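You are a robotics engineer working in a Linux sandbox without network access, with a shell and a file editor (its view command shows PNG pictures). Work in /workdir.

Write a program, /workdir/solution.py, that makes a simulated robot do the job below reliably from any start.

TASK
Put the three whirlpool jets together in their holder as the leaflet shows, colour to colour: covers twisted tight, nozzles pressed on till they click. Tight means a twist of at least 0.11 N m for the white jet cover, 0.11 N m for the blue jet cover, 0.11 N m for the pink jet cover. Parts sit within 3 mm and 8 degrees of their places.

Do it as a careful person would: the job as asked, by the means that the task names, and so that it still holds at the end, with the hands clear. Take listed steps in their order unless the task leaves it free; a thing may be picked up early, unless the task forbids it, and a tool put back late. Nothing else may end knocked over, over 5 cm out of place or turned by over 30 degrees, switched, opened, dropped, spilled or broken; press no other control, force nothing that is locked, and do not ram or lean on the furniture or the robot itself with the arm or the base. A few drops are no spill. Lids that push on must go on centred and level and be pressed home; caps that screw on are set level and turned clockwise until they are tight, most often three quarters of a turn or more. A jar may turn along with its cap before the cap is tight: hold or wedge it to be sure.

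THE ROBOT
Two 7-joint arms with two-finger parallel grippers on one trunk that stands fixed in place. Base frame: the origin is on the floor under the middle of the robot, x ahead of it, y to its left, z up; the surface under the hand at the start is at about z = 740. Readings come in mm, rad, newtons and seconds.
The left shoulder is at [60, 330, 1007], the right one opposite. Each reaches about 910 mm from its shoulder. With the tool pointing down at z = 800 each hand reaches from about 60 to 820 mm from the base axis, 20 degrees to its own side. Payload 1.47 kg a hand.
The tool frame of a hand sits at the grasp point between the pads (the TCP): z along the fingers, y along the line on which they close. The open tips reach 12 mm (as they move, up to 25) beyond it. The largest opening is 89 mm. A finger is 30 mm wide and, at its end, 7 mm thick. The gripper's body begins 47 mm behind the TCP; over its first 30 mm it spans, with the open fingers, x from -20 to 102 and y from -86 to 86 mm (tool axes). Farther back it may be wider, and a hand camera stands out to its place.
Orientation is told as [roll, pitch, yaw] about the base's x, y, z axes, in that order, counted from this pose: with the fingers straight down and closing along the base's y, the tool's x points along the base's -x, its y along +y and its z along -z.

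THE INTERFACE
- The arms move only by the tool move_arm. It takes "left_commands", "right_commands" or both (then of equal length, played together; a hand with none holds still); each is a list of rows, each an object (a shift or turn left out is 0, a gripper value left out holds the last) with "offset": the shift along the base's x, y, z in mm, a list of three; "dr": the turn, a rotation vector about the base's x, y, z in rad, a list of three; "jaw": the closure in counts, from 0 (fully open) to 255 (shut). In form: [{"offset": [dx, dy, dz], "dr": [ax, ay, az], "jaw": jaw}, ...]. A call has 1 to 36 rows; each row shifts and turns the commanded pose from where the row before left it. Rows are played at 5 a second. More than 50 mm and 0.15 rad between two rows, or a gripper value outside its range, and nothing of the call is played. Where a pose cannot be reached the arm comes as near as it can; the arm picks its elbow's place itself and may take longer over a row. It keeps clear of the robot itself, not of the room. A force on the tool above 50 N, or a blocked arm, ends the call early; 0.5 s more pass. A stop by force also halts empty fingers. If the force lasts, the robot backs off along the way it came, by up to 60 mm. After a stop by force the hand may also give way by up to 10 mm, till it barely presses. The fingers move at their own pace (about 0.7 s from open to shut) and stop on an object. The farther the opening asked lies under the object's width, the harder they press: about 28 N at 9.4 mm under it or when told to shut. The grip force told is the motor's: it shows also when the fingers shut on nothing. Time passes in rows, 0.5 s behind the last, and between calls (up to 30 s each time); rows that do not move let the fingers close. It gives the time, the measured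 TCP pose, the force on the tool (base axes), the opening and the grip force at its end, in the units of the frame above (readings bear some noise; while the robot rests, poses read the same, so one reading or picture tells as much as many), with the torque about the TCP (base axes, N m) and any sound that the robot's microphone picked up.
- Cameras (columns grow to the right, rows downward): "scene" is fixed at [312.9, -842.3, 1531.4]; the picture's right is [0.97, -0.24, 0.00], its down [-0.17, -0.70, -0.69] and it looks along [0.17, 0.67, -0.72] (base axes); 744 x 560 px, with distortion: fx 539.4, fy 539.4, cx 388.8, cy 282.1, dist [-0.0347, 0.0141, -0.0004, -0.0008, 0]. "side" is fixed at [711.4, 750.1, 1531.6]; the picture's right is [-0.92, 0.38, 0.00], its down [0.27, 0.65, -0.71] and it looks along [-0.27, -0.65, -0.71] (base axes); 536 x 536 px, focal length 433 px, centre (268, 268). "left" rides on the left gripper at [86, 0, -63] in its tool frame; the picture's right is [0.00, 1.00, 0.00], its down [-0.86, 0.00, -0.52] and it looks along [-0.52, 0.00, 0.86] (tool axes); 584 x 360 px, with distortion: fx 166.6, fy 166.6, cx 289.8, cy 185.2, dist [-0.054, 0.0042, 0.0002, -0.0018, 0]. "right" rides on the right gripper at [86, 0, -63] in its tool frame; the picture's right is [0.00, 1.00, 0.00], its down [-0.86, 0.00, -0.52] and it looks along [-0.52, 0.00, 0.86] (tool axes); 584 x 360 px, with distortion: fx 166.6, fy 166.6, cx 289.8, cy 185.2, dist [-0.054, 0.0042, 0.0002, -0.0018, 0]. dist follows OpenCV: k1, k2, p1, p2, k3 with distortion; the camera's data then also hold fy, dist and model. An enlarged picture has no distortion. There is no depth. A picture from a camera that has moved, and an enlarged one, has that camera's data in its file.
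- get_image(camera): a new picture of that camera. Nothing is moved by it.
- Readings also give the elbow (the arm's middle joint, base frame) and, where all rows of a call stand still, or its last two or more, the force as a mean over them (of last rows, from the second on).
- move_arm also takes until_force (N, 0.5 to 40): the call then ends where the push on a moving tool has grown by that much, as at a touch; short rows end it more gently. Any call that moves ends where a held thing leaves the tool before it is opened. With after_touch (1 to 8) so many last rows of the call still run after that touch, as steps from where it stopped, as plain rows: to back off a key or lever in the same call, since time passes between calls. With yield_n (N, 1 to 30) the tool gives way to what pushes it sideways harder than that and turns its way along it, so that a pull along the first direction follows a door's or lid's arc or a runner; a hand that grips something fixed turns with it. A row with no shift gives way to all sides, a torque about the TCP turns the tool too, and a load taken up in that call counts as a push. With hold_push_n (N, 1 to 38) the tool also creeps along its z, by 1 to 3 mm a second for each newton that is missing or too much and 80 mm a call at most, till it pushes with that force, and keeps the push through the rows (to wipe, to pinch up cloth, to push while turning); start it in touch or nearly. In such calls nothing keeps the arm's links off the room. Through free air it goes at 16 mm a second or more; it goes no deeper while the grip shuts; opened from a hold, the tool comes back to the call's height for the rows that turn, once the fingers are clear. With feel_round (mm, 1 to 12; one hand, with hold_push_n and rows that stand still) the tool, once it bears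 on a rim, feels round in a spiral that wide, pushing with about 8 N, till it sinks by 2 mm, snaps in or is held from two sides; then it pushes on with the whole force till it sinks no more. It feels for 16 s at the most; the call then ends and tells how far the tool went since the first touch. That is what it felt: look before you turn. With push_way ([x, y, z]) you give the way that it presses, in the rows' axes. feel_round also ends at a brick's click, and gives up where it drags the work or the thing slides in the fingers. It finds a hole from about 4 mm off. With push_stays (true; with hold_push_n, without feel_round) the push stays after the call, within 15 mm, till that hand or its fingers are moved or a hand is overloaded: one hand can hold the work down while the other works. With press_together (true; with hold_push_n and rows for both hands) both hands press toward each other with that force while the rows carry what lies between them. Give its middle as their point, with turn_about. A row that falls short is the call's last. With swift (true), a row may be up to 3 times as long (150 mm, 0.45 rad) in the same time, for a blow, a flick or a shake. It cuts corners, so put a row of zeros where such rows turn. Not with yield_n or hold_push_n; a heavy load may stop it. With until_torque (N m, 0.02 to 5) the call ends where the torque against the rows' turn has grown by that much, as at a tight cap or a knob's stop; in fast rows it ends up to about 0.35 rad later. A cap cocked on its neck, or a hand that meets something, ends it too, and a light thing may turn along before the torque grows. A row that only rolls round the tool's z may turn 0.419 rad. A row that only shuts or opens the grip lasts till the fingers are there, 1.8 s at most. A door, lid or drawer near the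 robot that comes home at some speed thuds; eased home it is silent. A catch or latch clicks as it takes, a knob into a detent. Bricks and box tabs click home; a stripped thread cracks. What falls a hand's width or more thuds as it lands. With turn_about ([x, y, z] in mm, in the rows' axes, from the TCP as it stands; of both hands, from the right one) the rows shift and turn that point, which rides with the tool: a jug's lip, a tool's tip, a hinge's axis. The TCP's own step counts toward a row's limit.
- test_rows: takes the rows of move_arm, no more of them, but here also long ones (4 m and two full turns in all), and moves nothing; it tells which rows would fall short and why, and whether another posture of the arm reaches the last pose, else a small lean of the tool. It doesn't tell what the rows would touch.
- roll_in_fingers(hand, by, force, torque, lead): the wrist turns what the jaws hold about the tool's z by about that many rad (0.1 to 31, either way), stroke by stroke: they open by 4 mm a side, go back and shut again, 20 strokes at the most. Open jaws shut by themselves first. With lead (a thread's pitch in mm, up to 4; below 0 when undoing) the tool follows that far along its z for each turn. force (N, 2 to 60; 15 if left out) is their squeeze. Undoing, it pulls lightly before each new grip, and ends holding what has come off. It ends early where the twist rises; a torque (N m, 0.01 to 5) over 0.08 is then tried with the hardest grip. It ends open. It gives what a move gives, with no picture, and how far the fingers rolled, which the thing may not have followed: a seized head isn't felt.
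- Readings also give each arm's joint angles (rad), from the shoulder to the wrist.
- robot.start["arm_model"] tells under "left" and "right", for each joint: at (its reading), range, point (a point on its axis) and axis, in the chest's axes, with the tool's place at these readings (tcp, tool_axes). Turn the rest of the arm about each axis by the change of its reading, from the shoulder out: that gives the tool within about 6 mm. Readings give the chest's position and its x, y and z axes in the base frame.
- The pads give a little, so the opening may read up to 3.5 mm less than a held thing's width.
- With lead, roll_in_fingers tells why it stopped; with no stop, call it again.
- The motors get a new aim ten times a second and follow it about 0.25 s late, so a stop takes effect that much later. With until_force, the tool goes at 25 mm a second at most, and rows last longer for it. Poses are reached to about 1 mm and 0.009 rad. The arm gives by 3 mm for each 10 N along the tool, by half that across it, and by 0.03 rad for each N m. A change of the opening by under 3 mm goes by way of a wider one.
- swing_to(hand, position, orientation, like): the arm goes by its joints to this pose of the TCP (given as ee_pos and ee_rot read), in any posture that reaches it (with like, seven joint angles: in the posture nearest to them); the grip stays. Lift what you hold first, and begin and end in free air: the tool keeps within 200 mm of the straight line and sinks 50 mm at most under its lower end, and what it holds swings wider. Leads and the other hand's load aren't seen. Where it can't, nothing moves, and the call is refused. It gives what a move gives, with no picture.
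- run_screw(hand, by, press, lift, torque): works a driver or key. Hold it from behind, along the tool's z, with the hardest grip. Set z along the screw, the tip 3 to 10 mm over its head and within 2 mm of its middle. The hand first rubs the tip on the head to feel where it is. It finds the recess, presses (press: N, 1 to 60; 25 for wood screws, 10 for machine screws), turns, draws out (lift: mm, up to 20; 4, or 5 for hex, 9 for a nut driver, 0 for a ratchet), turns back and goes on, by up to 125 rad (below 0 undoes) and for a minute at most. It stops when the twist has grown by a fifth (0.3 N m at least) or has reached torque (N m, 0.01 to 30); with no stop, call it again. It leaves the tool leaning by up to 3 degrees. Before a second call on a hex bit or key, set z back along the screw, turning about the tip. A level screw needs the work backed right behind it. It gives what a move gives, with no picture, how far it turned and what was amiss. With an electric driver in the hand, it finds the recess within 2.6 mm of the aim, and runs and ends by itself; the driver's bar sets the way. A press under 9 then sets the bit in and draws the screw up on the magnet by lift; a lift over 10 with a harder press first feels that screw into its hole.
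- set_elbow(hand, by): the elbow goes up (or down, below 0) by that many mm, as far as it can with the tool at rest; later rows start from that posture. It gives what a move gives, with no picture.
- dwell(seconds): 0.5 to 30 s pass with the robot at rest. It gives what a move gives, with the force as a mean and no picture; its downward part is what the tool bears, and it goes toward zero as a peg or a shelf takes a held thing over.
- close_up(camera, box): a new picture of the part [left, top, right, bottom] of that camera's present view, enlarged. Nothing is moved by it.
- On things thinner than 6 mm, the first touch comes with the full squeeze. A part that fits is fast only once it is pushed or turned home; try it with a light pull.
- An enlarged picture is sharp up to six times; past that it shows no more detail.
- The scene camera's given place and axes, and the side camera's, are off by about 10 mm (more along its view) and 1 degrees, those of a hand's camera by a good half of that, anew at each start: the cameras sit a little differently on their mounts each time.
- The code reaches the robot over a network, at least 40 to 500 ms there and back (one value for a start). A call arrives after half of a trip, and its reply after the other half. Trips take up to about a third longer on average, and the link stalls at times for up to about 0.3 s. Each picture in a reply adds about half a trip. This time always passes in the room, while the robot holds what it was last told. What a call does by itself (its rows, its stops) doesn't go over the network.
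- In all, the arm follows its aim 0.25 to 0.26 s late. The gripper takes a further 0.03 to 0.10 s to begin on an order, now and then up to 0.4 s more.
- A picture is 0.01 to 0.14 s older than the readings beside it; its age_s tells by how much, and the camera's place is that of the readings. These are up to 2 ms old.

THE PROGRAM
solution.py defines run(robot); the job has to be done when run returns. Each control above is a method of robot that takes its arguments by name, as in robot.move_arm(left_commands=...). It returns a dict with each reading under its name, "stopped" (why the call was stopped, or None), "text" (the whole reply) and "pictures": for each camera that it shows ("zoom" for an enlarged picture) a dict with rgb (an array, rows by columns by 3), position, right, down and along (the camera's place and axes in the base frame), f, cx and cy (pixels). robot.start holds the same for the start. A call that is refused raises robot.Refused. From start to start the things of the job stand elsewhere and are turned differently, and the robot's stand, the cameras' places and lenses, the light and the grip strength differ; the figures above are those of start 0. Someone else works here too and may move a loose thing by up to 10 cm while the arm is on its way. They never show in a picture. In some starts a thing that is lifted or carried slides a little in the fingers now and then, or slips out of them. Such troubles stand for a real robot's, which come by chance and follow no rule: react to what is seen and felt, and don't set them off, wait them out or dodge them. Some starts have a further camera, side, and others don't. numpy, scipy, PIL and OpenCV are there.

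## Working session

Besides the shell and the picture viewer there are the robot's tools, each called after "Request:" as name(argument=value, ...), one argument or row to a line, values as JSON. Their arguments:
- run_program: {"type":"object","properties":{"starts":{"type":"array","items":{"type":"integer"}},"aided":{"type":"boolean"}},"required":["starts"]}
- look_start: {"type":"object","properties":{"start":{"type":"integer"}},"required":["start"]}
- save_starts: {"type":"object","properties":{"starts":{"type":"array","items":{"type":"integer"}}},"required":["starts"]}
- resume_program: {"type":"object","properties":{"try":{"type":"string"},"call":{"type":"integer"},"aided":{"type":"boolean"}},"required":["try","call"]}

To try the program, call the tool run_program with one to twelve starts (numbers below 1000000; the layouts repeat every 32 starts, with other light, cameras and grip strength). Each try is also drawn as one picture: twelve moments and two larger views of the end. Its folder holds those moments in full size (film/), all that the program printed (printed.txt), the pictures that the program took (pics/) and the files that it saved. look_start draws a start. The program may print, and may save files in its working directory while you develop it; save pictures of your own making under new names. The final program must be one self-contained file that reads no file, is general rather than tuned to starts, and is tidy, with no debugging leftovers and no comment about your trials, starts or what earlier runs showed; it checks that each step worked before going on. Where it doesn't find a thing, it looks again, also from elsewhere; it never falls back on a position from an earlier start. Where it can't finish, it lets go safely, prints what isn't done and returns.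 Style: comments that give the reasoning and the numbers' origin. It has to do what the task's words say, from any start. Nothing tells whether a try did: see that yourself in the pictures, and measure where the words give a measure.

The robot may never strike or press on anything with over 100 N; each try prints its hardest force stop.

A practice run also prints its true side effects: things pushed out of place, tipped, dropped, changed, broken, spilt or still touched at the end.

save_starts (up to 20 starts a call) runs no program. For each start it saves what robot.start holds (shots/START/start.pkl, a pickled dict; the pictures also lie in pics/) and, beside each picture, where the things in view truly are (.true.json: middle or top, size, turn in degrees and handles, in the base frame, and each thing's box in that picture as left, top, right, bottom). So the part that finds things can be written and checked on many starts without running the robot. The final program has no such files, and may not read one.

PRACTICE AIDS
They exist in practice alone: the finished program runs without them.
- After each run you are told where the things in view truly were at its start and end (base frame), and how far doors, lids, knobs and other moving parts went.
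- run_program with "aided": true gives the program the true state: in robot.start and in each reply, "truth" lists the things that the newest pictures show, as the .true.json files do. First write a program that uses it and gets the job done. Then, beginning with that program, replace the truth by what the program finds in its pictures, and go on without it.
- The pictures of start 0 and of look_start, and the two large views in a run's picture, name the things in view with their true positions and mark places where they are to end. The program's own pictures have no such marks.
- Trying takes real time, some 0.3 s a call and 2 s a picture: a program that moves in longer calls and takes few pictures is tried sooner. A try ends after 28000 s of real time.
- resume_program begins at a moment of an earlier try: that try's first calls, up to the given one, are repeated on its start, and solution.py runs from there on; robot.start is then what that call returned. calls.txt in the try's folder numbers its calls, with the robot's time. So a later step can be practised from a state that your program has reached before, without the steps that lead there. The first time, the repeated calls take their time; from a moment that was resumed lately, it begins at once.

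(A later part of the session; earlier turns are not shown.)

Request:
run_program(
  starts=[0,4,6,10,13,15],
)

```text
start 0: the program ran to its end; ended at 83 s after 52 calls; force stops 0; side effects: none; picture: runs/006_start0/film.png
truly, at the start (base frame, mm): white jet housing middle [459.0, 445.0, 756.0], turned 57.0 degrees; ceramic bush middle [564.0, 181.0, 744.0], turned -5.0 degrees; impeller middle [725.0, 182.0, 752.0], turned -102.0 degrees; blue jet housing middle [410.0, 284.0, 756.0], turned -88.0 degrees; ceramic bush middle [846.0, 159.0, 744.0], turned -105.0 degrees; impeller middle [663.0, 110.0, 752.0], turned 0.0 degrees; pink jet housing middle [654.0, 354.0, 756.0], turned -103.0 degrees; ceramic bush middle [403.0, -103.0, 744.0], turned 85.0 degrees; impeller middle [653.0, -34.0, 752.0], turned -134.0 degrees; white jet cover middle [647.0, -533.0, 756.0], turned -125.0 degrees; white nozzle middle [743.0, -265.0, 749.0], turned -133.0 degrees; white nozzle middle [434.0, 52.0, 749.0], turned 46.0 degrees; blue jet cover middle [420.0, -478.0, 756.0], turned 122.0 degrees; blue nozzle middle [418.0, -189.0, 749.0], turned 35.0 degrees; blue nozzle middle [739.0, 46.0, 749.0], turned -12.0 degrees; pink jet cover middle [578.0, -304.0, 756.0], turned 33.0 degrees
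truly, at the end (base frame, mm): white jet housing middle [459.0, 445.0, 756.0], turned 57.0 degrees; ceramic bush middle [564.0, 181.0, 744.0], turned -5.0 degrees; impeller middle [725.0, 182.0, 752.0], turned -102.0 degrees; blue jet housing middle [410.0, 284.0, 756.0], turned -88.0 degrees; ceramic bush middle [846.0, 159.0, 744.0], turned -105.0 degrees; impeller middle [663.0, 110.0, 752.0], turned 0.0 degrees; pink jet housing middle [654.0, 354.0, 756.0], turned -103.0 degrees; ceramic bush middle [403.0, -103.0, 744.0], turned 85.0 degrees; impeller middle [653.0, -34.0, 752.0], turned -134.0 degrees; white jet cover middle [647.0, -533.0, 756.0], turned -125.0 degrees; white nozzle middle [743.0, -265.0, 749.0], turned -133.0 degrees; white nozzle middle [434.0, 52.0, 749.0], turned 46.0 degrees; blue jet cover middle [420.0, -478.0, 756.0], turned 122.0 degrees; blue nozzle middle [418.0, -189.0, 749.0], turned 35.0 degrees; blue nozzle middle [739.0, 46.0, 749.0], turned -12.0 degrees; pink jet cover middle [578.0, -304.0, 756.0], turned 33.0 degrees
.01 gap 88.9/0 j7 -2.85 
  #13 pic 6 get_image
  #14 pic 7 close_up
  #15 t28 l n8  p[460.5, 370.8, 950.6] r[0.0, 0.003, 0.401] F[0.0, 0.4, -0.3] M-0.02 gap 88.9/0 j7 -2.70 
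  #16 pic 8 get_image
  #17 pic 9 close_up
  #18 t31 l n8  p[721.3, 370.8, 939.5] r[-0.002, -0.253, 0.367] F[0.4, -0.3, 0.3] M0.0 gap 88.9/0 j7 -2.99 
  #19 pic 10 get_image
  #20 pic 11 close_up
  #21 t34 l n9  p[700.3, 90.3, 939.4] r[0.0, -0.25, -0.056] F[0.3, 1.1, -0.1] M-0.02 gap 88.9/0 j7 -2.94 
  #22 pic 12 get_image
  #23 pic 13 close_up
  #24 t39 l n14  p[338.2, 429.0, 959.1] r[0.0, 0.0, 0.798] F[-0.6, 0.0, -0.3] M-0.02 gap 88.9/0 j7 -2.27 
  #25 t42 r n12  p[530.6, -111.5, 960.4] r[0.0, 0.002, -0.017] F[0.67, 0.25, 0.18] M0.0 gap 89.0/0 j7 -2.38 
  #26 pic 14 close_up
  #27 t44 r n5  p[522.2, -116.3, 850.0] r[0.0, 0.002, -0.019] F[0.41, -0.31, -0.24] M0.02 gap 89.0/0 j7 -2.28 
  #28 pic 15 close_up
  #29 t48 r n11  p[522.7, -117.6, 849.5] r[0.002, 0.002, -1.266] F[-0.17, -0.34, 0.11] M-0.04 gap 89.0/0 j7 -1.13 
  #30 pic 16 close_up
  #31 t52 r n13  p[522.7, -117.7, 850.0] r[0.0, 0.002, -2.672] F[-0.04, -0.05, 0.44] M0.04 gap 89.0/0 j7 0.27 
  #32 pic 17 close_up
  #33 t55 r n6  p[494.8, -129.4, 860.0] r[0.002, 0.503, -2.669] F[-0.29, -0.28, 0.42] M0.0 gap 89.0/0 j7 0.09 
  #34 pic 18 close_up
CAL right [-2.2500e-02 -3.0000e-04 -7.0000e-03 -2.9160e-01 -5.3433e+00  6.4910e-01] [548.98 -49.63 738.9 ] 0.0038
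  #35 t60 r n21  p[459.5, -190.1, 948.6] r[0.002, -0.003, 0.038] F[0.3, 0.4, 0.4] M0.06 gap 89.0/0 j7 -2.30 
  #36 pic 19 get_image
  #37 pic 20 close_up
  #38 t64 r n8  p[458.8, -470.1, 948.3] r[0.0, 0.0, -0.635] F[1.0, 0.8, 0.1] M0.0 gap 89.0/0 j7 -2.21 
  #39 pic 21 get_image
  #40 pic 22 close_up
  #41 t67 r n8  p[718.9, -469.0, 938.3] r[-0.002, -0.251, -0.513] F[0.4, -0.1, -0.6] M0.02 gap 89.0/0 j7 -2.31 
  #42 pic 23 get_image
  #43 pic 24 close_up
  #44 t71 r n9  p[699.1, -190.4, 937.6] r[-0.004, -0.249, -0.085] F[-0.7, 0.0, -0.7] M-0.01 gap 89.0/0 j7 -2.27 
  #45 pic 25 get_image
  #46 pic 26 close_up
  #47 t74 l n10  p[450.6, 119.8, 899.9] r[0.002, 0.0, 0.002] F[0.3, 0.0, -0.1] M-0.01 gap 24.7/0 j7 -2.64 
  #48 t77 r n9  p[400.6, -200.7, 948.0] r[0.002, -0.005, 0.096] F[-0.3, -0.3, -0.8] M0.0 gap 89.0/0 j7 -2.20 
  #49 t78 l n2  p[450.6, 119.8, 899.8] r[0.0, -0.002, 0.003] F[-0.5, -0.7, 0.3] M0.0 gap 24.7/0 j7 -2.64 
  #50 pic 27 close_up
  #51 t82 l n13  p[450.5, 120.1, 900.7] r[0.0, -0.002, 1.571] F[-0.3, 0.3, 0.0] M-0.01 gap 24.7/0 j7 -1.07 
  #52 pic 28 close_up

start 4: the program ran to its end; ended at 74 s after 56 calls; force stops 0; side effects: none; picture: runs/006_start4/film.png
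truly, at the start (base frame, mm): white jet housing middle [567.0, 473.0, 756.0], turned 107.0 degrees; ceramic bush middle [668.0, -68.0, 744.0], turned -179.0 degrees; impeller middle [446.0, 62.0, 752.0], turned -67.0 degrees; blue jet housing middle [443.0, 333.0, 756.0], turned 107.0 degrees; ceramic bush middle [443.0, 173.0, 744.0], turned 88.0 degrees; impeller middle [655.0, 57.0, 752.0], turned -155.0 degrees; pink jet housing middle [703.0, 356.0, 756.0], turned 13.0 degrees; ceramic bush middle [782.0, 238.0, 744.0], turned 67.0 degrees; impeller middle [691.0, 220.0, 752.0], turned -167.0 degrees; white jet cover middle [647.0, -392.0, 756.0], turned 78.0 degrees; white nozzle middle [748.0, -279.0, 749.0], turned -176.0 degrees; white nozzle middle [685.0, -131.0, 749.0], turned 16.0 degrees; blue jet cover middle [483.0, -466.0, 756.0], turned 157.0 degrees; blue nozzle middle [714.0, -71.0, 749.0], turned -171.0 degrees; blue nozzle middle [688.0, -241.0, 749.0], turned -82.0 degrees; pink jet cover middle [331.0, -240.0, 756.0], turned -4.0 degrees
truly, at the end (base frame, mm): white jet housing middle [567.0, 473.0, 756.0], turned 107.0 degrees; ceramic bush middle [668.0, -68.0, 744.0], turned -179.0 degrees; impeller middle [446.0, 62.0, 752.0], turned -67.0 degrees; blue jet housing middle [443.0, 333.0, 756.0], turned 107.0 degrees; ceramic bush middle [443.0, 173.0, 744.0], turned 88.0 degrees; impeller middle [655.0, 57.0, 752.0], turned -155.0 degrees; pink jet housing middle [703.0, 356.0, 756.0], turned 13.0 degrees; ceramic bush middle [782.0, 238.0, 744.0], turned 67.0 degrees; impeller middle [691.0, 220.0, 752.0], turned -167.0 degrees; white jet cover middle [647.0, -392.0, 756.0], turned 78.0 degrees; white nozzle middle [748.0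, -279.0, 749.0], turned -176.0 degrees; white nozzle middle [685.0, -131.0, 749.0], turned 16.0 degrees; blue jet cover middle [483.0, -466.0, 756.0], turned 157.0 degrees; blue nozzle middle [714.0, -71.0, 749.0], turned -171.0 degrees; blue nozzle middle [688.0, -241.0, 749.0], turned -82.0 degrees; pink jet cover middle [331.0, -240.0, 756.0], turned -4.0 degrees
  p[719.9, 419.7, 940.2] r[0.0, -0.25, 0.436] F[0.3, -0.3, 0.0] M0.01 gap 89.0/0 j7 -3.03 
  #21 pic 10 get_image
  #22 pic 11 close_up
  #23 t31 l n9  p[694.6, 139.4, 937.9] r[-0.002, -0.253, 0.014] F[-0.9, -0.2, 0.0] M0.01 gap 89.0/0 j7 -2.97 
  #24 t32 l n2  p[701.4, 140.2, 940.8] r[-0.004, -0.253, 0.007] F[0.3, 0.2, 0.2] M-0.03 gap 89.0/0 j7 -2.98 
  #25 pic 12 get_image
  #26 pic 13 close_up
  #27 t36 l n13  p[341.8, 429.4, 960.5] r[-0.002, 0.003, 0.799] F[-0.1, -0.2, 0.1] M0.0 gap 89.0/0 j7 -2.25 
  #28 t39 r n13  p[527.8, -61.4, 961.0] r[0.002, 0.0, 0.065] F[0.84, 0.34, -0.14] M-0.01 gap 88.6/0 j7 -2.40 
  #29 pic 14 close_up
  #30 t41 r n5  p[521.0, -67.9, 849.5] r[0.004, 0.0, 0.065] F[0.54, 0.23, -0.56] M-0.01 gap 88.6/0 j7 -2.30 
  #31 pic 15 close_up
  #32 t44 r n11  p[521.7, -68.6, 849.8] r[0.0, 0.0, -1.182] F[0.19, -0.16, -0.1] M-0.01 gap 88.6/0 j7 -1.05 
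  #33 pic 16 close_up
  #34 t48 r n13  p[522.0, -68.2, 849.6] r[-0.002, 0.0, -2.578] F[0.18, 0.1, 0.1] M-0.02 gap 88.6/0 j7 0.33 
  #35 pic 17 close_up
  #36 t50 r n6  p[494.8, -83.3, 860.4] r[-0.005, 0.499, -2.587] F[-0.28, 0.29, 0.35] M0.0 gap 88.6/0 j7 0.49 
  #37 pic 18 close_up
CAL right [-5.4000e-03 -1.2900e-02 -1.0500e-02 -1.2534e+00  5.7205e+00  3.7837e+00] [ 5.5075e+02 -5.0000e-02  7.3909e+02] -0.0028
  #38 t55 r n21  p[461.4, -141.3, 947.4] r[0.0, 0.003, 0.145] F[0.4, 0.6, -0.6] M-0.01 gap 88.6/0 j7 -2.16 
  #39 pic 19 get_image
  #40 pic 20 close_up
  #41 t58 r n8  p[460.5, -419.7, 950.3] r[0.002, -0.005, -0.522] F[0.5, -0.1, -0.1] M-0.03 gap 88.6/0 j7 -2.06 
  #42 pic 21 get_image
  #43 pic 22 close_up
  #44 t60 r n8  p[720.8, -419.8, 939.5] r[-0.002, -0.248, -0.435] F[-0.1, 0.2, 0.5] M-0.01 gap 88.6/0 j7 -2.26 
  #45 pic 23 get_image
  #46 pic 24 close_up
  #47 t63 r n9  p[701.3, -140.4, 939.8] r[-0.003, -0.248, -0.016] F[-0.3, -0.9, -0.9] M0.0 gap 88.6/0 j7 -2.25 
  #48 pic 25 get_image
  #49 pic 26 close_up
  #50 t66 l n10  p[452.2, 119.9, 897.7] r[0.002, -0.002, -0.004] F[-0.5, 0.5, -0.2] M0.03 gap 24.8/0 j7 -2.65 
  #51 t67 l n2  p[450.0, 119.9, 901.4] r[0.0, -0.001, 0.009] F[0.5, 1.5, -0.6] M0.0 gap 24.8/0 j7 -2.63 
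  #52 t69 r n9  p[400.8, -200.6, 950.4] r[0.0, -0.005, 0.1] F[0.6, -0.1, -1.0] M0.01 gap 88.6/0 j7 -2.08 
  #53 t70 l n2  p[450.1, 120.1, 901.3] r[0.0, -0.001, 0.007] F[0.6, -0.5, -0.1] M0.03 gap 24.8/0 j7 -2.63 
  #54 pic 27 close_up
  #55 t74 l n13  p[450.0, 120.9, 902.5] r[0.0, -0.002, 1.567] F[-1.0, -0.5, 0.4] M0.02 gap 24.8/0 j7 -1.07 
  #56 pic 28 close_up

start 6: the program ran to its end; ended at 90 s after 53 calls; force stops 0; side effects: none; picture: runs/006_start6/film.png
truly, at the start (base frame, mm): white jet housing middle [460.0, 505.0, 756.0], turned 156.0 degrees; ceramic bush middle [366.0, 60.0, 744.0], turned -34.0 degrees; impeller middle [541.0, 307.0, 752.0], turned 114.0 degrees; blue jet housing middle [342.0, 346.0, 756.0], turned -34.0 degrees; ceramic bush middle [665.0, -26.0, 744.0], turned -115.0 degrees; impeller middle [353.0, 128.0, 752.0], turned -56.0 degrees; pink jet housing middle [697.0, 432.0, 756.0], turned 31.0 degrees; ceramic bush middle [762.0, 58.0, 744.0], turned -110.0 degrees; impeller middle [656.0, 296.0, 752.0], turned -170.0 degrees; white jet cover middle [714.0, -302.0, 756.0], turned -70.0 degrees; white nozzle middle [634.0, -195.0, 749.0], turned -52.0 degrees; white nozzle middle [579.0, -248.0, 749.0], turned -41.0 degrees; blue jet cover middle [427.0, -432.0, 756.0], turned 73.0 degrees; blue nozzle middle [691.0, 189.0, 749.0], turned -5.0 degrees; blue nozzle middle [430.0, -57.0, 749.0], turned 148.0 degrees; pink jet cover middle [432.0, -186.0, 756.0], turned -109.0 degrees
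truly, at the end (base frame, mm): white jet housing middle [460.0, 505.0, 756.0], turned 156.0 degrees; ceramic bush middle [366.0, 60.0, 744.0], turned -34.0 degrees; impeller middle [541.0, 307.0, 752.0], turned 114.0 degrees; blue jet housing middle [342.0, 346.0, 756.0], turned -34.0 degrees; ceramic bush middle [665.0, -26.0, 744.0], turned -115.0 degrees; impeller middle [353.0, 128.0, 752.0], turned -56.0 degrees; pink jet housing middle [697.0, 432.0, 756.0], turned 31.0 degrees; ceramic bush middle [762.0, 58.0, 744.0], turned -110.0 degrees; impeller middle [656.0, 296.0, 752.0], turned -170.0 degrees; white jet cover middle [714.0, -302.0, 756.0], turned -70.0 degrees; white nozzle middle [634.0, -195.0, 749.0], turned -52.0 degrees; white nozzle middle [579.0, -248.0, 749.0], turned -41.0 degrees; blue jet cover middle [427.0, -432.0, 756.0], turned 73.0 degrees; blue nozzle middle [691.0, 189.0, 749.0], turned -5.0 degrees; blue nozzle middle [430.0, -57.0, 749.0], turned 148.0 degrees; pink jet cover middle [432.0, -186.0, 756.0], turned -109.0 degrees
0.635] F[-0.3, -0.1, 0.8] M0.01 gap 88.6/0 j7 -2.96 
  #16 pic 8 get_image
  #17 pic 9 close_up
  #18 t33 l n8  p[721.2, 469.9, 939.9] r[-0.002, -0.251, 0.515] F[-0.3, 0.4, 0.4] M0.0 gap 88.6/0 j7 -2.51 
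  #19 pic 10 get_image
  #20 pic 11 close_up
  #21 t37 l n9  p[699.8, 187.6, 940.6] r[-0.001, -0.25, 0.087] F[0.1, 0.3, -0.1] M0.0 gap 88.6/0 j7 -2.46 
  #22 pic 12 get_image
  #23 pic 13 close_up
  #24 t41 l n12  p[340.5, 430.0, 959.3] r[-0.002, -0.004, 0.799] F[0.8, -0.2, 0.9] M-0.02 gap 88.6/0 j7 -2.96 
  #25 t45 r n14  p[530.2, -12.6, 958.0] r[0.002, 0.002, 0.145] F[0.18, 0.57, 0.17] M-0.03 gap 89.0/0 j7 -2.97 
  #26 pic 14 close_up
  #27 t48 r n5  p[523.9, -19.0, 850.5] r[0.002, 0.0, 0.143] F[-0.03, 0.18, -0.92] M0.01 gap 89.0/0 j7 -3.00 
  #28 pic 15 close_up
  #29 t52 r n11  p[522.2, -18.2, 851.8] r[0.0, -0.002, -1.105] F[-0.06, 0.15, -0.16] M-0.04 gap 89.0/0 j7 -1.86 
  #30 pic 16 close_up
  #31 t56 r n13  p[521.7, -17.2, 850.0] r[0.001, 0.0, -2.507] F[0.08, -0.14, 0.11] M-0.01 gap 89.0/0 j7 -0.58 
  #32 pic 17 close_up
  #33 t59 r n6  p[497.3, -35.6, 860.6] r[-0.002, 0.499, -2.51] F[-0.39, -0.08, -0.08] M0.01 gap 89.0/0 j7 -1.01 
  #34 pic 18 close_up
CAL right [ 3.20000e-03  7.00000e-04  1.37000e-02 -1.06420e+00  4.67300e-01
  1.20158e+01] [550.45  49.11 739.42] -0.0015
  #35 t65 r n21  p[460.9, -90.5, 951.1] r[0.002, -0.002, 0.241] F[0.2, -0.8, 0.2] M0.02 gap 89.0/0 j7 -2.86 
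  #36 pic 19 get_image
  #37 pic 20 close_up
  #38 t69 r n9  p[462.3, -370.7, 947.9] r[0.0, -0.002, -0.396] F[0.0, 0.0, -0.7] M-0.01 gap 89.0/0 j7 -2.44 
  #39 pic 21 get_image
  #40 pic 22 close_up
  #41 t72 r n8  p[720.5, -370.0, 938.8] r[-0.007, -0.246, -0.361] F[-0.3, -0.1, 0.7] M-0.02 gap 89.0/0 j7 -2.39 
  #42 pic 23 get_image
  #43 pic 24 close_up
  #44 t76 r n9  p[700.3, -90.1, 941.3] r[-0.005, -0.251, 0.059] F[-0.2, 0.7, -0.3] M0.0 gap 89.0/0 j7 -2.40 
  #45 pic 25 get_image
  #46 pic 26 close_up
  #47 t80 l n10  p[451.8, 121.6, 902.0] r[0.0, 0.0, 0.003] F[0.0, -0.3, -0.4] M-0.02 gap 24.8/0 j7 -2.66 
  #48 t82 l n2  p[449.1, 120.7, 899.6] r[0.002, 0.0, -0.005] F[0.2, 0.6, -0.6] M0.01 gap 24.8/0 j7 -2.67 
  #49 t84 r n9  p[400.6, -199.9, 948.6] r[0.002, 0.001, 0.099] F[0.2, 0.2, 0.4] M0.0 gap 89.0/0 j7 -2.37 
  #50 t86 l n2  p[449.9, 119.8, 898.7] r[0.0, -0.002, -0.005] F[-0.7, 0.4, -0.4] M0.06 gap 24.8/0 j7 -2.66 
  #51 pic 27 close_up
  #52 t90 l n13  p[448.8, 119.7, 898.5] r[0.002, -0.002, 1.567] F[0.6, -0.5, 0.1] M0.01 gap 24.8/0 j7 -1.09 
  #53 pic 28 close_up

start 10: the program ran to its end; ended at 87 s after 55 calls; force stops 0; side effects: none; picture: runs/006_start10/film.png
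truly, at the start (base frame, mm): white jet housing middle [376.0, 357.0, 756.0], turned -66.0 degrees; ceramic bush middle [674.0, -115.0, 744.0], turned -161.0 degrees; impeller middle [782.0, 244.0, 752.0], turned 10.0 degrees; blue jet housing middle [502.0, 207.0, 756.0], turned 54.0 degrees; ceramic bush middle [759.0, -255.0, 744.0], turned -151.0 degrees; impeller middle [736.0, -28.0, 752.0], turned 97.0 degrees; pink jet housing middle [650.0, 269.0, 756.0], turned 14.0 degrees; ceramic bush middle [410.0, -9.0, 744.0], turned -72.0 degrees; impeller middle [722.0, 101.0, 752.0], turned -170.0 degrees; white jet cover middle [662.0, -369.0, 756.0], turned 38.0 degrees; white nozzle middle [448.0, -343.0, 749.0], turned 141.0 degrees; white nozzle middle [415.0, -88.0, 749.0], turned -4.0 degrees; blue jet cover middle [601.0, -570.0, 756.0], turned 47.0 degrees; blue nozzle middle [421.0, -135.0, 749.0], turned 150.0 degrees; blue nozzle middle [437.0, -239.0, 749.0], turned -76.0 degrees; pink jet cover middle [333.0, -472.0, 756.0], turned 101.0 degrees
truly, at the end (base frame, mm): white jet housing middle [376.0, 357.0, 756.0], turned -66.0 degrees; ceramic bush middle [674.0, -115.0, 744.0], turned -161.0 degrees; impeller middle [782.0, 244.0, 752.0], turned 10.0 degrees; blue jet housing middle [502.0, 207.0, 756.0], turned 54.0 degrees; ceramic bush middle [759.0, -255.0, 744.0], turned -151.0 degrees; impeller middle [736.0, -28.0, 752.0], turned 97.0 degrees; pink jet housing middle [650.0, 269.0, 756.0], turned 14.0 degrees; ceramic bush middle [410.0, -9.0, 744.0], turned -72.0 degrees; impeller middle [722.0, 101.0, 752.0], turned -170.0 degrees; white jet cover middle [662.0, -369.0, 756.0], turned 38.0 degrees; white nozzle middle [448.0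, -343.0, 749.0], turned 141.0 degrees; white nozzle middle [415.0, -88.0, 749.0], turned -4.0 degrees; blue jet cover middle [601.0, -570.0, 756.0], turned 47.0 degrees; blue nozzle middle [421.0, -135.0, 749.0], turned 150.0 degrees; blue nozzle middle [437.0, -239.0, 749.0], turned -76.0 degrees; pink jet cover middle [333.0, -472.0, 756.0], turned 101.0 degrees

  #20 pic 11 close_up
  #21 t35 l n9  p[695.3, 37.0, 940.4] r[0.0, -0.248, -0.124] F[-0.9, -0.7, -0.3] M0.0 gap 89.0/0 j7 -2.79 
  #22 t36 l n2  p[700.3, 39.9, 940.8] r[0.0, -0.248, -0.124] F[0.3, 0.2, -0.7] M0.01 gap 89.0/0 j7 -2.79 
  #23 pic 12 get_image
  #24 pic 13 close_up
  #25 t41 l n15  p[339.7, 432.5, 957.5] r[-0.002, -0.002, 0.799] F[-0.2, -0.1, -0.1] M0.01 gap 89.0/0 j7 -2.45 
  #26 t42 l n2  p[340.4, 431.1, 960.7] r[-0.002, -0.003, 0.799] F[0.7, -0.5, 0.3] M0.0 gap 89.0/0 j7 -2.44 
  #27 t45 r n11  p[529.3, -163.5, 959.5] r[0.0, 0.001, -0.105] F[0.25, 0.06, -0.03] M-0.04 gap 89.0/0 j7 -2.20 
  #28 pic 14 close_up
  #29 t47 r n5  p[519.3, -165.7, 849.4] r[0.002, 0.001, -0.107] F[0.64, -0.15, -0.24] M-0.02 gap 89.0/0 j7 -2.10 
  #30 pic 15 close_up
  #31 t51 r n11  p[519.4, -165.6, 850.0] r[-0.002, 0.0, -1.359] F[0.09, 0.29, -0.36] M-0.01 gap 89.0/0 j7 -0.99 
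  #32 pic 16 close_up
  #33 t55 r n12  p[519.9, -165.7, 850.7] r[-0.002, -0.002, -2.757] F[0.27, -0.18, 0.16] M0.02 gap 89.0/0 j7 0.24 
  #34 pic 17 close_up
  #35 t57 r n6  p[489.9, -176.0, 859.3] r[0.005, 0.499, -2.756] F[0.0, -0.63, 0.82] M-0.01 gap 89.0/0 j7 -0.57 
  #36 pic 18 close_up
CAL right [ 8.0000e-04  1.0000e-02 -3.8000e-03  5.3840e+00 -3.6049e+00 -3.8848e+00] [550.48 -99.97 739.1 ] 0.0014
  #37 t63 r n21  p[459.5, -239.6, 949.2] r[-0.002, 0.002, -0.082] F[-0.1, 0.2, -0.9] M0.0 gap 89.0/0 j7 -2.97 
  #38 pic 19 get_image
  #39 pic 20 close_up
  #40 t67 r n9  p[461.3, -522.0, 949.7] r[-0.002, -0.002, -0.743] F[0.9, -0.2, -0.5] M0.02 gap 89.0/0 j7 -2.87 
  #41 pic 21 get_image
  #42 pic 22 close_up
  #43 t70 r n8  p[720.0, -518.2, 939.7] r[0.002, -0.248, -0.579] F[0.5, 0.0, -0.4] M0.03 gap 89.0/0 j7 -2.54 
  #44 pic 23 get_image
  #45 pic 24 close_up
  #46 t74 r n9  p[700.2, -239.3, 939.4] r[0.0, -0.251, -0.162] F[-0.4, 0.5, -0.8] M-0.01 gap 89.0/0 j7 -2.47 
  #47 pic 25 get_image
  #48 pic 26 close_up
  #49 t78 l n10  p[452.0, 119.2, 899.1] r[0.003, -0.004, 0.0] F[-0.2, -0.3, -0.8] M0.01 gap 24.9/0 j7 -2.64 
  #50 t80 r n9  p[399.7, -200.0, 952.8] r[0.002, -0.003, 0.098] F[-0.2, -1.0, -1.2] M0.01 gap 89.0/0 j7 -3.06 
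  #51 t81 l n2  p[451.7, 120.6, 900.6] r[0.002, -0.004, 0.002] F[-1.3, -0.5, 0.6] M0.0 gap 24.9/0 j7 -2.64 
  #52 pic 27 close_up
  #53 t85 l n13  p[452.3, 120.4, 902.4] r[0.004, 0.0, 1.562] F[0.6, -0.1, 0.3] M-0.05 gap 24.9/0 j7 -1.09 
  #54 t86 l n2  p[449.5, 120.4, 899.8] r[-0.005, 0.004, 1.569] F[-0.2, 0.4, 0.5] M0.02 gap 24.9/0 j7 -1.08 
  #55 pic 28 close_up

start 13: the program ran to its end; ended at 81 s after 56 calls; force stops 0; side effects: none; picture: runs/006_start13/film.png
truly, at the start (base frame, mm): white jet housing middle [707.0, 451.0, 756.0], turned 9.0 degrees; ceramic bush middle [692.0, -24.0, 744.0], turned -34.0 degrees; impeller middle [572.0, 296.0, 752.0], turned 86.0 degrees; blue jet housing middle [403.0, 327.0, 756.0], turned 137.0 degrees; ceramic bush middle [744.0, -21.0, 744.0], turned -34.0 degrees; impeller middle [639.0, 214.0, 752.0], turned 22.0 degrees; pink jet housing middle [842.0, 296.0, 756.0], turned 39.0 degrees; ceramic bush middle [774.0, -125.0, 744.0], turned 76.0 degrees; impeller middle [457.0, 120.0, 752.0], turned -44.0 degrees; white jet cover middle [722.0, -425.0, 756.0], turned -30.0 degrees; white nozzle middle [722.0, -253.0, 749.0], turned -155.0 degrees; white nozzle middle [718.0, 121.0, 749.0], turned -80.0 degrees; blue jet cover middle [530.0, -559.0, 756.0], turned -69.0 degrees; blue nozzle middle [431.0, -80.0, 749.0], turned -18.0 degrees; blue nozzle middle [829.0, -101.0, 749.0], turned 28.0 degrees; pink jet cover middle [430.0, -359.0, 756.0], turned 121.0 degrees
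truly, at the end (base frame, mm): white jet housing middle [707.0, 451.0, 756.0], turned 9.0 degrees; ceramic bush middle [692.0, -24.0, 744.0], turned -34.0 degrees; impeller middle [572.0, 296.0, 752.0], turned 86.0 degrees; blue jet housing middle [403.0, 327.0, 756.0], turned 137.0 degrees; ceramic bush middle [744.0, -21.0, 744.0], turned -34.0 degrees; impeller middle [639.0, 214.0, 752.0], turned 22.0 degrees; pink jet housing middle [842.0, 296.0, 756.0], turned 39.0 degrees; ceramic bush middle [774.0, -125.0, 744.0], turned 76.0 degrees; impeller middle [457.0, 120.0, 752.0], turned -44.0 degrees; white jet cover middle [722.0, -425.0, 756.0], turned -30.0 degrees; white nozzle middle [722.0, -253.0, 749.0], turned -155.0 degrees; white nozzle middle [718.0, 121.0, 749.0], turned -80.0 degrees; blue jet cover middle [530.0, -559.0, 756.0], turned -69.0 degrees; blue nozzle middle [431.0, -80.0, 749.0], turned -18.0 degrees; blue nozzle middle [829.0, -101.0, 749.0], turned 28.0 degrees; pink jet cover middle [430.0, -359.0, 756.0], turned 121.0 degrees
ose_up
  #20 t31 l n8  p[769.0, 367.7, 938.5] r[0.002, -0.246, 0.356] F[0.1, 0.1, 0.4] M-0.02 gap 88.8/0 j7 -2.96 
  #21 pic 10 get_image
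  #22 pic 11 close_up
  #23 t35 l n8  p[741.9, 91.7, 941.8] r[0.003, -0.253, -0.042] F[0.7, 0.2, 0.7] M0.02 gap 88.8/0 j7 -2.92 
  #24 pic 12 get_image
  #25 pic 13 close_up
  #26 t39 l n15  p[340.8, 429.9, 961.1] r[0.001, 0.003, 0.803] F[-0.6, -0.3, 0.5] M-0.04 gap 88.8/0 j7 -2.28 
  #27 t42 r n12  p[580.0, -113.9, 961.0] r[-0.002, 0.0, -0.052] F[0.32, 0.57, -0.01] M0.02 gap 88.9/0 j7 -2.33 
  #28 pic 14 close_up
  #29 t44 r n5  p[570.2, -118.8, 849.2] r[0.0, 0.0, -0.052] F[0.27, 0.33, -0.27] M0.01 gap 88.9/0 j7 -2.26 
  #30 pic 15 close_up
  #31 t48 r n11  p[570.9, -116.1, 849.2] r[-0.005, 0.0, -1.305] F[-0.04, -0.11, 0.13] M-0.03 gap 88.9/0 j7 -1.09 
  #32 pic 16 close_up
  #33 t52 r n13  p[571.5, -117.0, 849.6] r[-0.003, -0.004, -2.707] F[-0.05, 0.03, 0.05] M-0.01 gap 88.9/0 j7 0.31 
  #34 pic 17 close_up
  #35 t54 r n6  p[542.6, -129.1, 860.4] r[-0.002, 0.502, -2.711] F[0.14, 0.27, 0.67] M-0.01 gap 88.9/0 j7 0.52 
  #36 pic 18 close_up
CAL right [ 0.0036  0.0046  0.0027 -2.2099 -1.4238 -0.3584] [599.82 -49.64 739.06] 0.0034
  #37 t59 r n21  p[509.3, -188.2, 948.0] r[-0.002, -0.004, 0.0] F[0.0, -0.7, 1.4] M0.01 gap 88.9/0 j7 -2.19 
  #38 pic 19 get_image
  #39 pic 20 close_up
  #40 t62 r n9  p[507.3, -467.8, 945.7] r[0.005, -0.001, -0.599] F[1.0, 0.1, 0.0] M-0.01 gap 88.9/0 j7 -2.16 
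  #41 t63 r n2  p[510.4, -469.3, 950.4] r[-0.003, 0.0, -0.599] F[0.6, 0.2, 1.0] M-0.02 gap 88.9/0 j7 -2.17 
  #42 pic 21 get_image
  #43 pic 22 close_up
  #44 t66 r n8  p[771.3, -467.6, 940.3] r[-0.004, -0.246, -0.49] F[0.3, 0.7, 0.1] M-0.02 gap 88.9/0 j7 -2.41 
  #45 pic 23 get_image
  #46 pic 24 close_up
  #47 t69 r n9  p[747.8, -190.4, 937.8] r[0.0, -0.253, -0.105] F[0.5, -0.3, 0.6] M-0.01 gap 88.9/0 j7 -2.33 
  #48 pic 25 get_image
  #49 pic 26 close_up
  #50 t72 l n10  p[450.4, 119.6, 900.1] r[0.002, -0.005, -0.003] F[-0.3, 0.5, -0.7] M0.01 gap 24.4/0 j7 -2.64 
  #51 t75 r n10  p[400.4, -205.2, 949.9] r[-0.004, 0.002, 0.099] F[-0.1, 0.1, 0.3] M0.0 gap 88.9/0 j7 -2.13 
  #52 t76 r n2  p[400.0, -198.4, 950.7] r[0.002, -0.004, 0.102] F[-0.6, 0.1, -0.1] M-0.02 gap 88.9/0 j7 -2.12 
  #53 t77 l n2  p[450.4, 120.1, 900.2] r[0.0, -0.005, -0.002] F[0.8, -0.7, 1.3] M0.01 gap 24.4/0 j7 -2.64 
  #54 pic 27 close_up
  #55 t81 l n13  p[450.5, 120.5, 900.2] r[-0.002, 0.0, 1.573] F[-0.2, -0.2, 0.0] M-0.02 gap 24.4/0 j7 -1.07 
  #56 pic 28 close_up

start 15: the program ran to its end; ended at 89 s after 56 calls; force stops 0; side effects: none; picture: runs/006_start15/film.png
truly, at the start (base frame, mm): white jet housing middle [407.0, 547.0, 756.0], turned -146.0 degrees; ceramic bush middle [724.0, 2.0, 744.0], turned -101.0 degrees; impeller middle [761.0, 301.0, 752.0], turned 154.0 degrees; blue jet housing middle [432.0, 371.0, 756.0], turned -90.0 degrees; ceramic bush middle [652.0, -113.0, 744.0], turned 114.0 degrees; impeller middle [740.0, 91.0, 752.0], turned 80.0 degrees; pink jet housing middle [571.0, 491.0, 756.0], turned -66.0 degrees; ceramic bush middle [643.0, 154.0, 744.0], turned 28.0 degrees; impeller middle [726.0, 387.0, 752.0], turned 147.0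 degrees; white jet cover middle [692.0, -238.0, 756.0], turned 91.0 degrees; white nozzle middle [664.0, -64.0, 749.0], turned 161.0 degrees; white nozzle middle [615.0, -199.0, 749.0], turned -179.0 degrees; blue jet cover middle [608.0, -377.0, 756.0], turned 107.0 degrees; blue nozzle middle [650.0, 279.0, 749.0], turned 128.0 degrees; blue nozzle middle [678.0, 47.0, 749.0], turned 69.0 degrees; pink jet cover middle [505.0, -175.0, 756.0], turned 83.0 degrees
truly, at the end (base frame, mm): white jet housing middle [407.0, 547.0, 756.0], turned -146.0 degrees; ceramic bush middle [724.0, 2.0, 744.0], turned -101.0 degrees; impeller middle [761.0, 301.0, 752.0], turned 154.0 degrees; blue jet housing middle [432.0, 371.0, 756.0], turned -90.0 degrees; ceramic bush middle [652.0, -113.0, 744.0], turned 114.0 degrees; impeller middle [740.0, 91.0, 752.0], turned 80.0 degrees; pink jet housing middle [571.0, 491.0, 756.0], turned -66.0 degrees; ceramic bush middle [643.0, 154.0, 744.0], turned 28.0 degrees; impeller middle [726.0, 387.0, 752.0], turned 147.0 degrees; white jet cover middle [692.0, -238.0, 756.0], turned 91.0 degrees; white nozzle middle [664.0, -64.0, 749.0], turned 161.0 degrees; white nozzle middle [615.0, -199.0, 749.0], turned -179.0 degrees; blue jet cover middle [608.0, -377.0, 756.0], turned 107.0 degrees; blue nozzle middle [650.0, 279.0, 749.0], turned 128.0 degrees; blue nozzle middle [678.0, 47.0, 749.0], turned 69.0 degrees; pink jet cover middle [505.0, -175.0, 756.0], turned 83.0 degrees
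53 
  #20 pic 10 get_image
  #21 pic 11 close_up
  #22 t36 l n9  p[699.5, 242.1, 937.4] r[0.0, -0.251, 0.162] F[-0.4, -0.1, -0.1] M0.0 gap 88.9/0 j7 -2.47 
  #23 t38 l n2  p[700.5, 240.8, 940.4] r[0.0, -0.251, 0.162] F[0.3, -0.2, 0.4] M0.01 gap 88.9/0 j7 -2.47 
  #24 pic 12 get_image
  #25 pic 13 close_up
  #26 t42 l n12  p[340.9, 427.4, 960.1] r[0.0, -0.001, 0.793] F[-0.4, 0.3, 0.9] M0.01 gap 88.9/0 j7 -2.96 
  #27 t46 r n15  p[533.4, 37.1, 964.2] r[0.0, -0.002, 0.209] F[0.5, 0.19, 0.0] M0.02 gap 88.7/0 j7 -2.34 
  #28 t47 r n2  p[529.8, 37.4, 959.8] r[-0.002, 0.0, 0.218] F[0.0, -0.5, -0.4] M-0.03 gap 88.7/0 j7 -2.34 
  #29 pic 14 close_up
  #30 t49 r n5  p[523.4, 31.9, 849.2] r[-0.002, 0.0, 0.218] F[0.38, -0.05, -0.51] M0.02 gap 88.7/0 j7 -2.27 
  #31 pic 15 close_up
  #32 t53 r n11  p[521.5, 31.4, 848.7] r[-0.003, 0.002, -1.037] F[-0.2, -0.01, -0.05] M0.0 gap 88.7/0 j7 -1.12 
  #33 pic 16 close_up
  #34 t57 r n12  p[520.8, 31.4, 849.2] r[-0.002, 0.0, -2.437] F[0.29, -0.06, 0.29] M-0.01 gap 88.7/0 j7 0.16 
  #35 pic 17 close_up
  #36 t60 r n6  p[498.5, 13.4, 860.2] r[0.002, 0.501, -2.438] F[0.11, -0.03, 0.43] M0.02 gap 88.7/0 j7 0.29 
  #37 pic 18 close_up
CAL right [-6.0000e-04  3.9000e-03 -3.1000e-03 -8.8662e+00  4.2310e+00  3.2804e+00] [550.06  99.24 739.1 ] -0.0052
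  #38 t65 r n22  p[459.0, -41.7, 947.4] r[0.0, -0.005, 0.33] F[0.9, -0.4, 0.6] M0.02 gap 88.7/0 j7 -2.35 
  #39 pic 19 get_image
  #40 pic 20 close_up
  #41 t69 r n8  p[458.8, -322.4, 948.1] r[0.003, 0.002, -0.276] F[0.2, 0.7, -0.9] M-0.04 gap 88.7/0 j7 -2.22 
  #42 pic 21 get_image
  #43 pic 22 close_up
  #44 t72 r n8  p[719.6, -319.7, 937.5] r[0.002, -0.246, -0.285] F[-0.1, 0.0, -0.3] M0.03 gap 88.7/0 j7 -2.31 
  #45 pic 23 get_image
  #46 pic 24 close_up
  #47 t76 r n9  p[698.9, -39.2, 939.1] r[0.002, -0.248, 0.124] F[-0.5, -0.4, 0.8] M0.01 gap 88.7/0 j7 -2.37 
  #48 pic 25 get_image
  #49 pic 26 close_up
  #50 t80 l n10  p[452.8, 121.7, 899.7] r[0.005, 0.0, 0.002] F[0.2, 0.6, -0.1] M0.02 gap 24.4/0 j7 -2.64 
  #51 t81 l n2  p[449.4, 120.0, 901.2] r[-0.002, 0.004, -0.007] F[-0.7, 0.1, -0.5] M0.0 gap 24.4/0 j7 -2.68 
  #52 t83 r n10  p[400.6, -200.6, 949.2] r[-0.002, -0.003, 0.101] F[-0.6, 0.0, 0.0] M-0.02 gap 88.7/0 j7 -2.21 
  #53 t85 l n2  p[449.7, 119.7, 901.0] r[-0.004, 0.004, -0.007] F[-0.6, -0.4, 0.4] M-0.01 gap 24.4/0 j7 -2.68 
  #54 pic 27 close_up
  #55 t88 l n13  p[448.5, 119.9, 901.5] r[-0.004, -0.004, 1.574] F[0.2, 0.1, -0.8] M0.04 gap 24.4/0 j7 -1.12 
  #56 pic 28 close_up
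```

```bash
cd /workdir; ls runs; grep -h -E "CAL|Error|Trouble" runs/00[6-9]*/printed.txt runs/01*/printed.txt
```

```text
002_start0
003_start3
004_start0
005_start0
006_start0
006_start10
006_start13
006_start15
006_start4
006_start6
CAL left [ 3.5000e-03  3.0000e-04 -0.0000e+00 -8.0980e-01 -1.8876e+00 -8.8394e+00] [551.29 -49.96 740.25] 0.0076
CAL right [-2.2500e-02 -3.0000e-04 -7.0000e-03 -2.9160e-01 -5.3433e+00  6.4910e-01] [548.98 -49.63 738.9 ] 0.0038
CAL left [-3.4000e-03 -1.0000e-03 -1.7000e-03 -2.6464e+00  1.9855e+00  6.0644e+00] [ 549.11 -100.14  740.53] -0.0037
CAL right [ 8.0000e-04  1.0000e-02 -3.8000e-03  5.3840e+00 -3.6049e+00 -3.8848e+00] [550.48 -99.97 739.1 ] 0.0014
CAL left [-4.9000e-03 -6.6000e-03 -2.9000e-03  2.3113e+00 -3.1613e+00 -7.8434e+00] [600.15 -51.14 739.96] -0.0031
CAL right [ 0.0036  0.0046  0.0027 -2.2099 -1.4238 -0.3584] [599.82 -49.64 739.06] 0.0034
CAL left [-4.00000e-03 -3.00000e-04 -6.80000e-03  5.33830e+00  2.58410e+00
CAL right [-6.0000e-04  3.9000e-03 -3.1000e-03 -8.8662e+00  4.2310e+00  3.2804e+00] [550.06  99.24 739.1 ] -0.0052
CAL left [-4.9000e-03 -1.2000e-03  3.0000e-04 -2.5260e-01 -1.8558e+00 -4.5259e+00] [ 5.4981e+02 -4.4000e-01  7.4022e+02] 0.0033
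CAL right [-5.4000e-03 -1.2900e-02 -1.0500e-02 -1.2534e+00  5.7205e+00  3.7837e+00] [ 5.5075e+02 -5.0000e-02  7.3909e+02] -0.0028
CAL left [-2.6000e-03 -2.1000e-03 -3.5000e-03  4.3842e+00 -3.9476e+00 -4.4724e+00] [550.44  50.17 740.  ] 0.0025
CAL right [ 3.20000e-03  7.00000e-04  1.37000e-02 -1.06420e+00  4.67300e-01grep: runs/01*/printed.txt: No such file or directory
```

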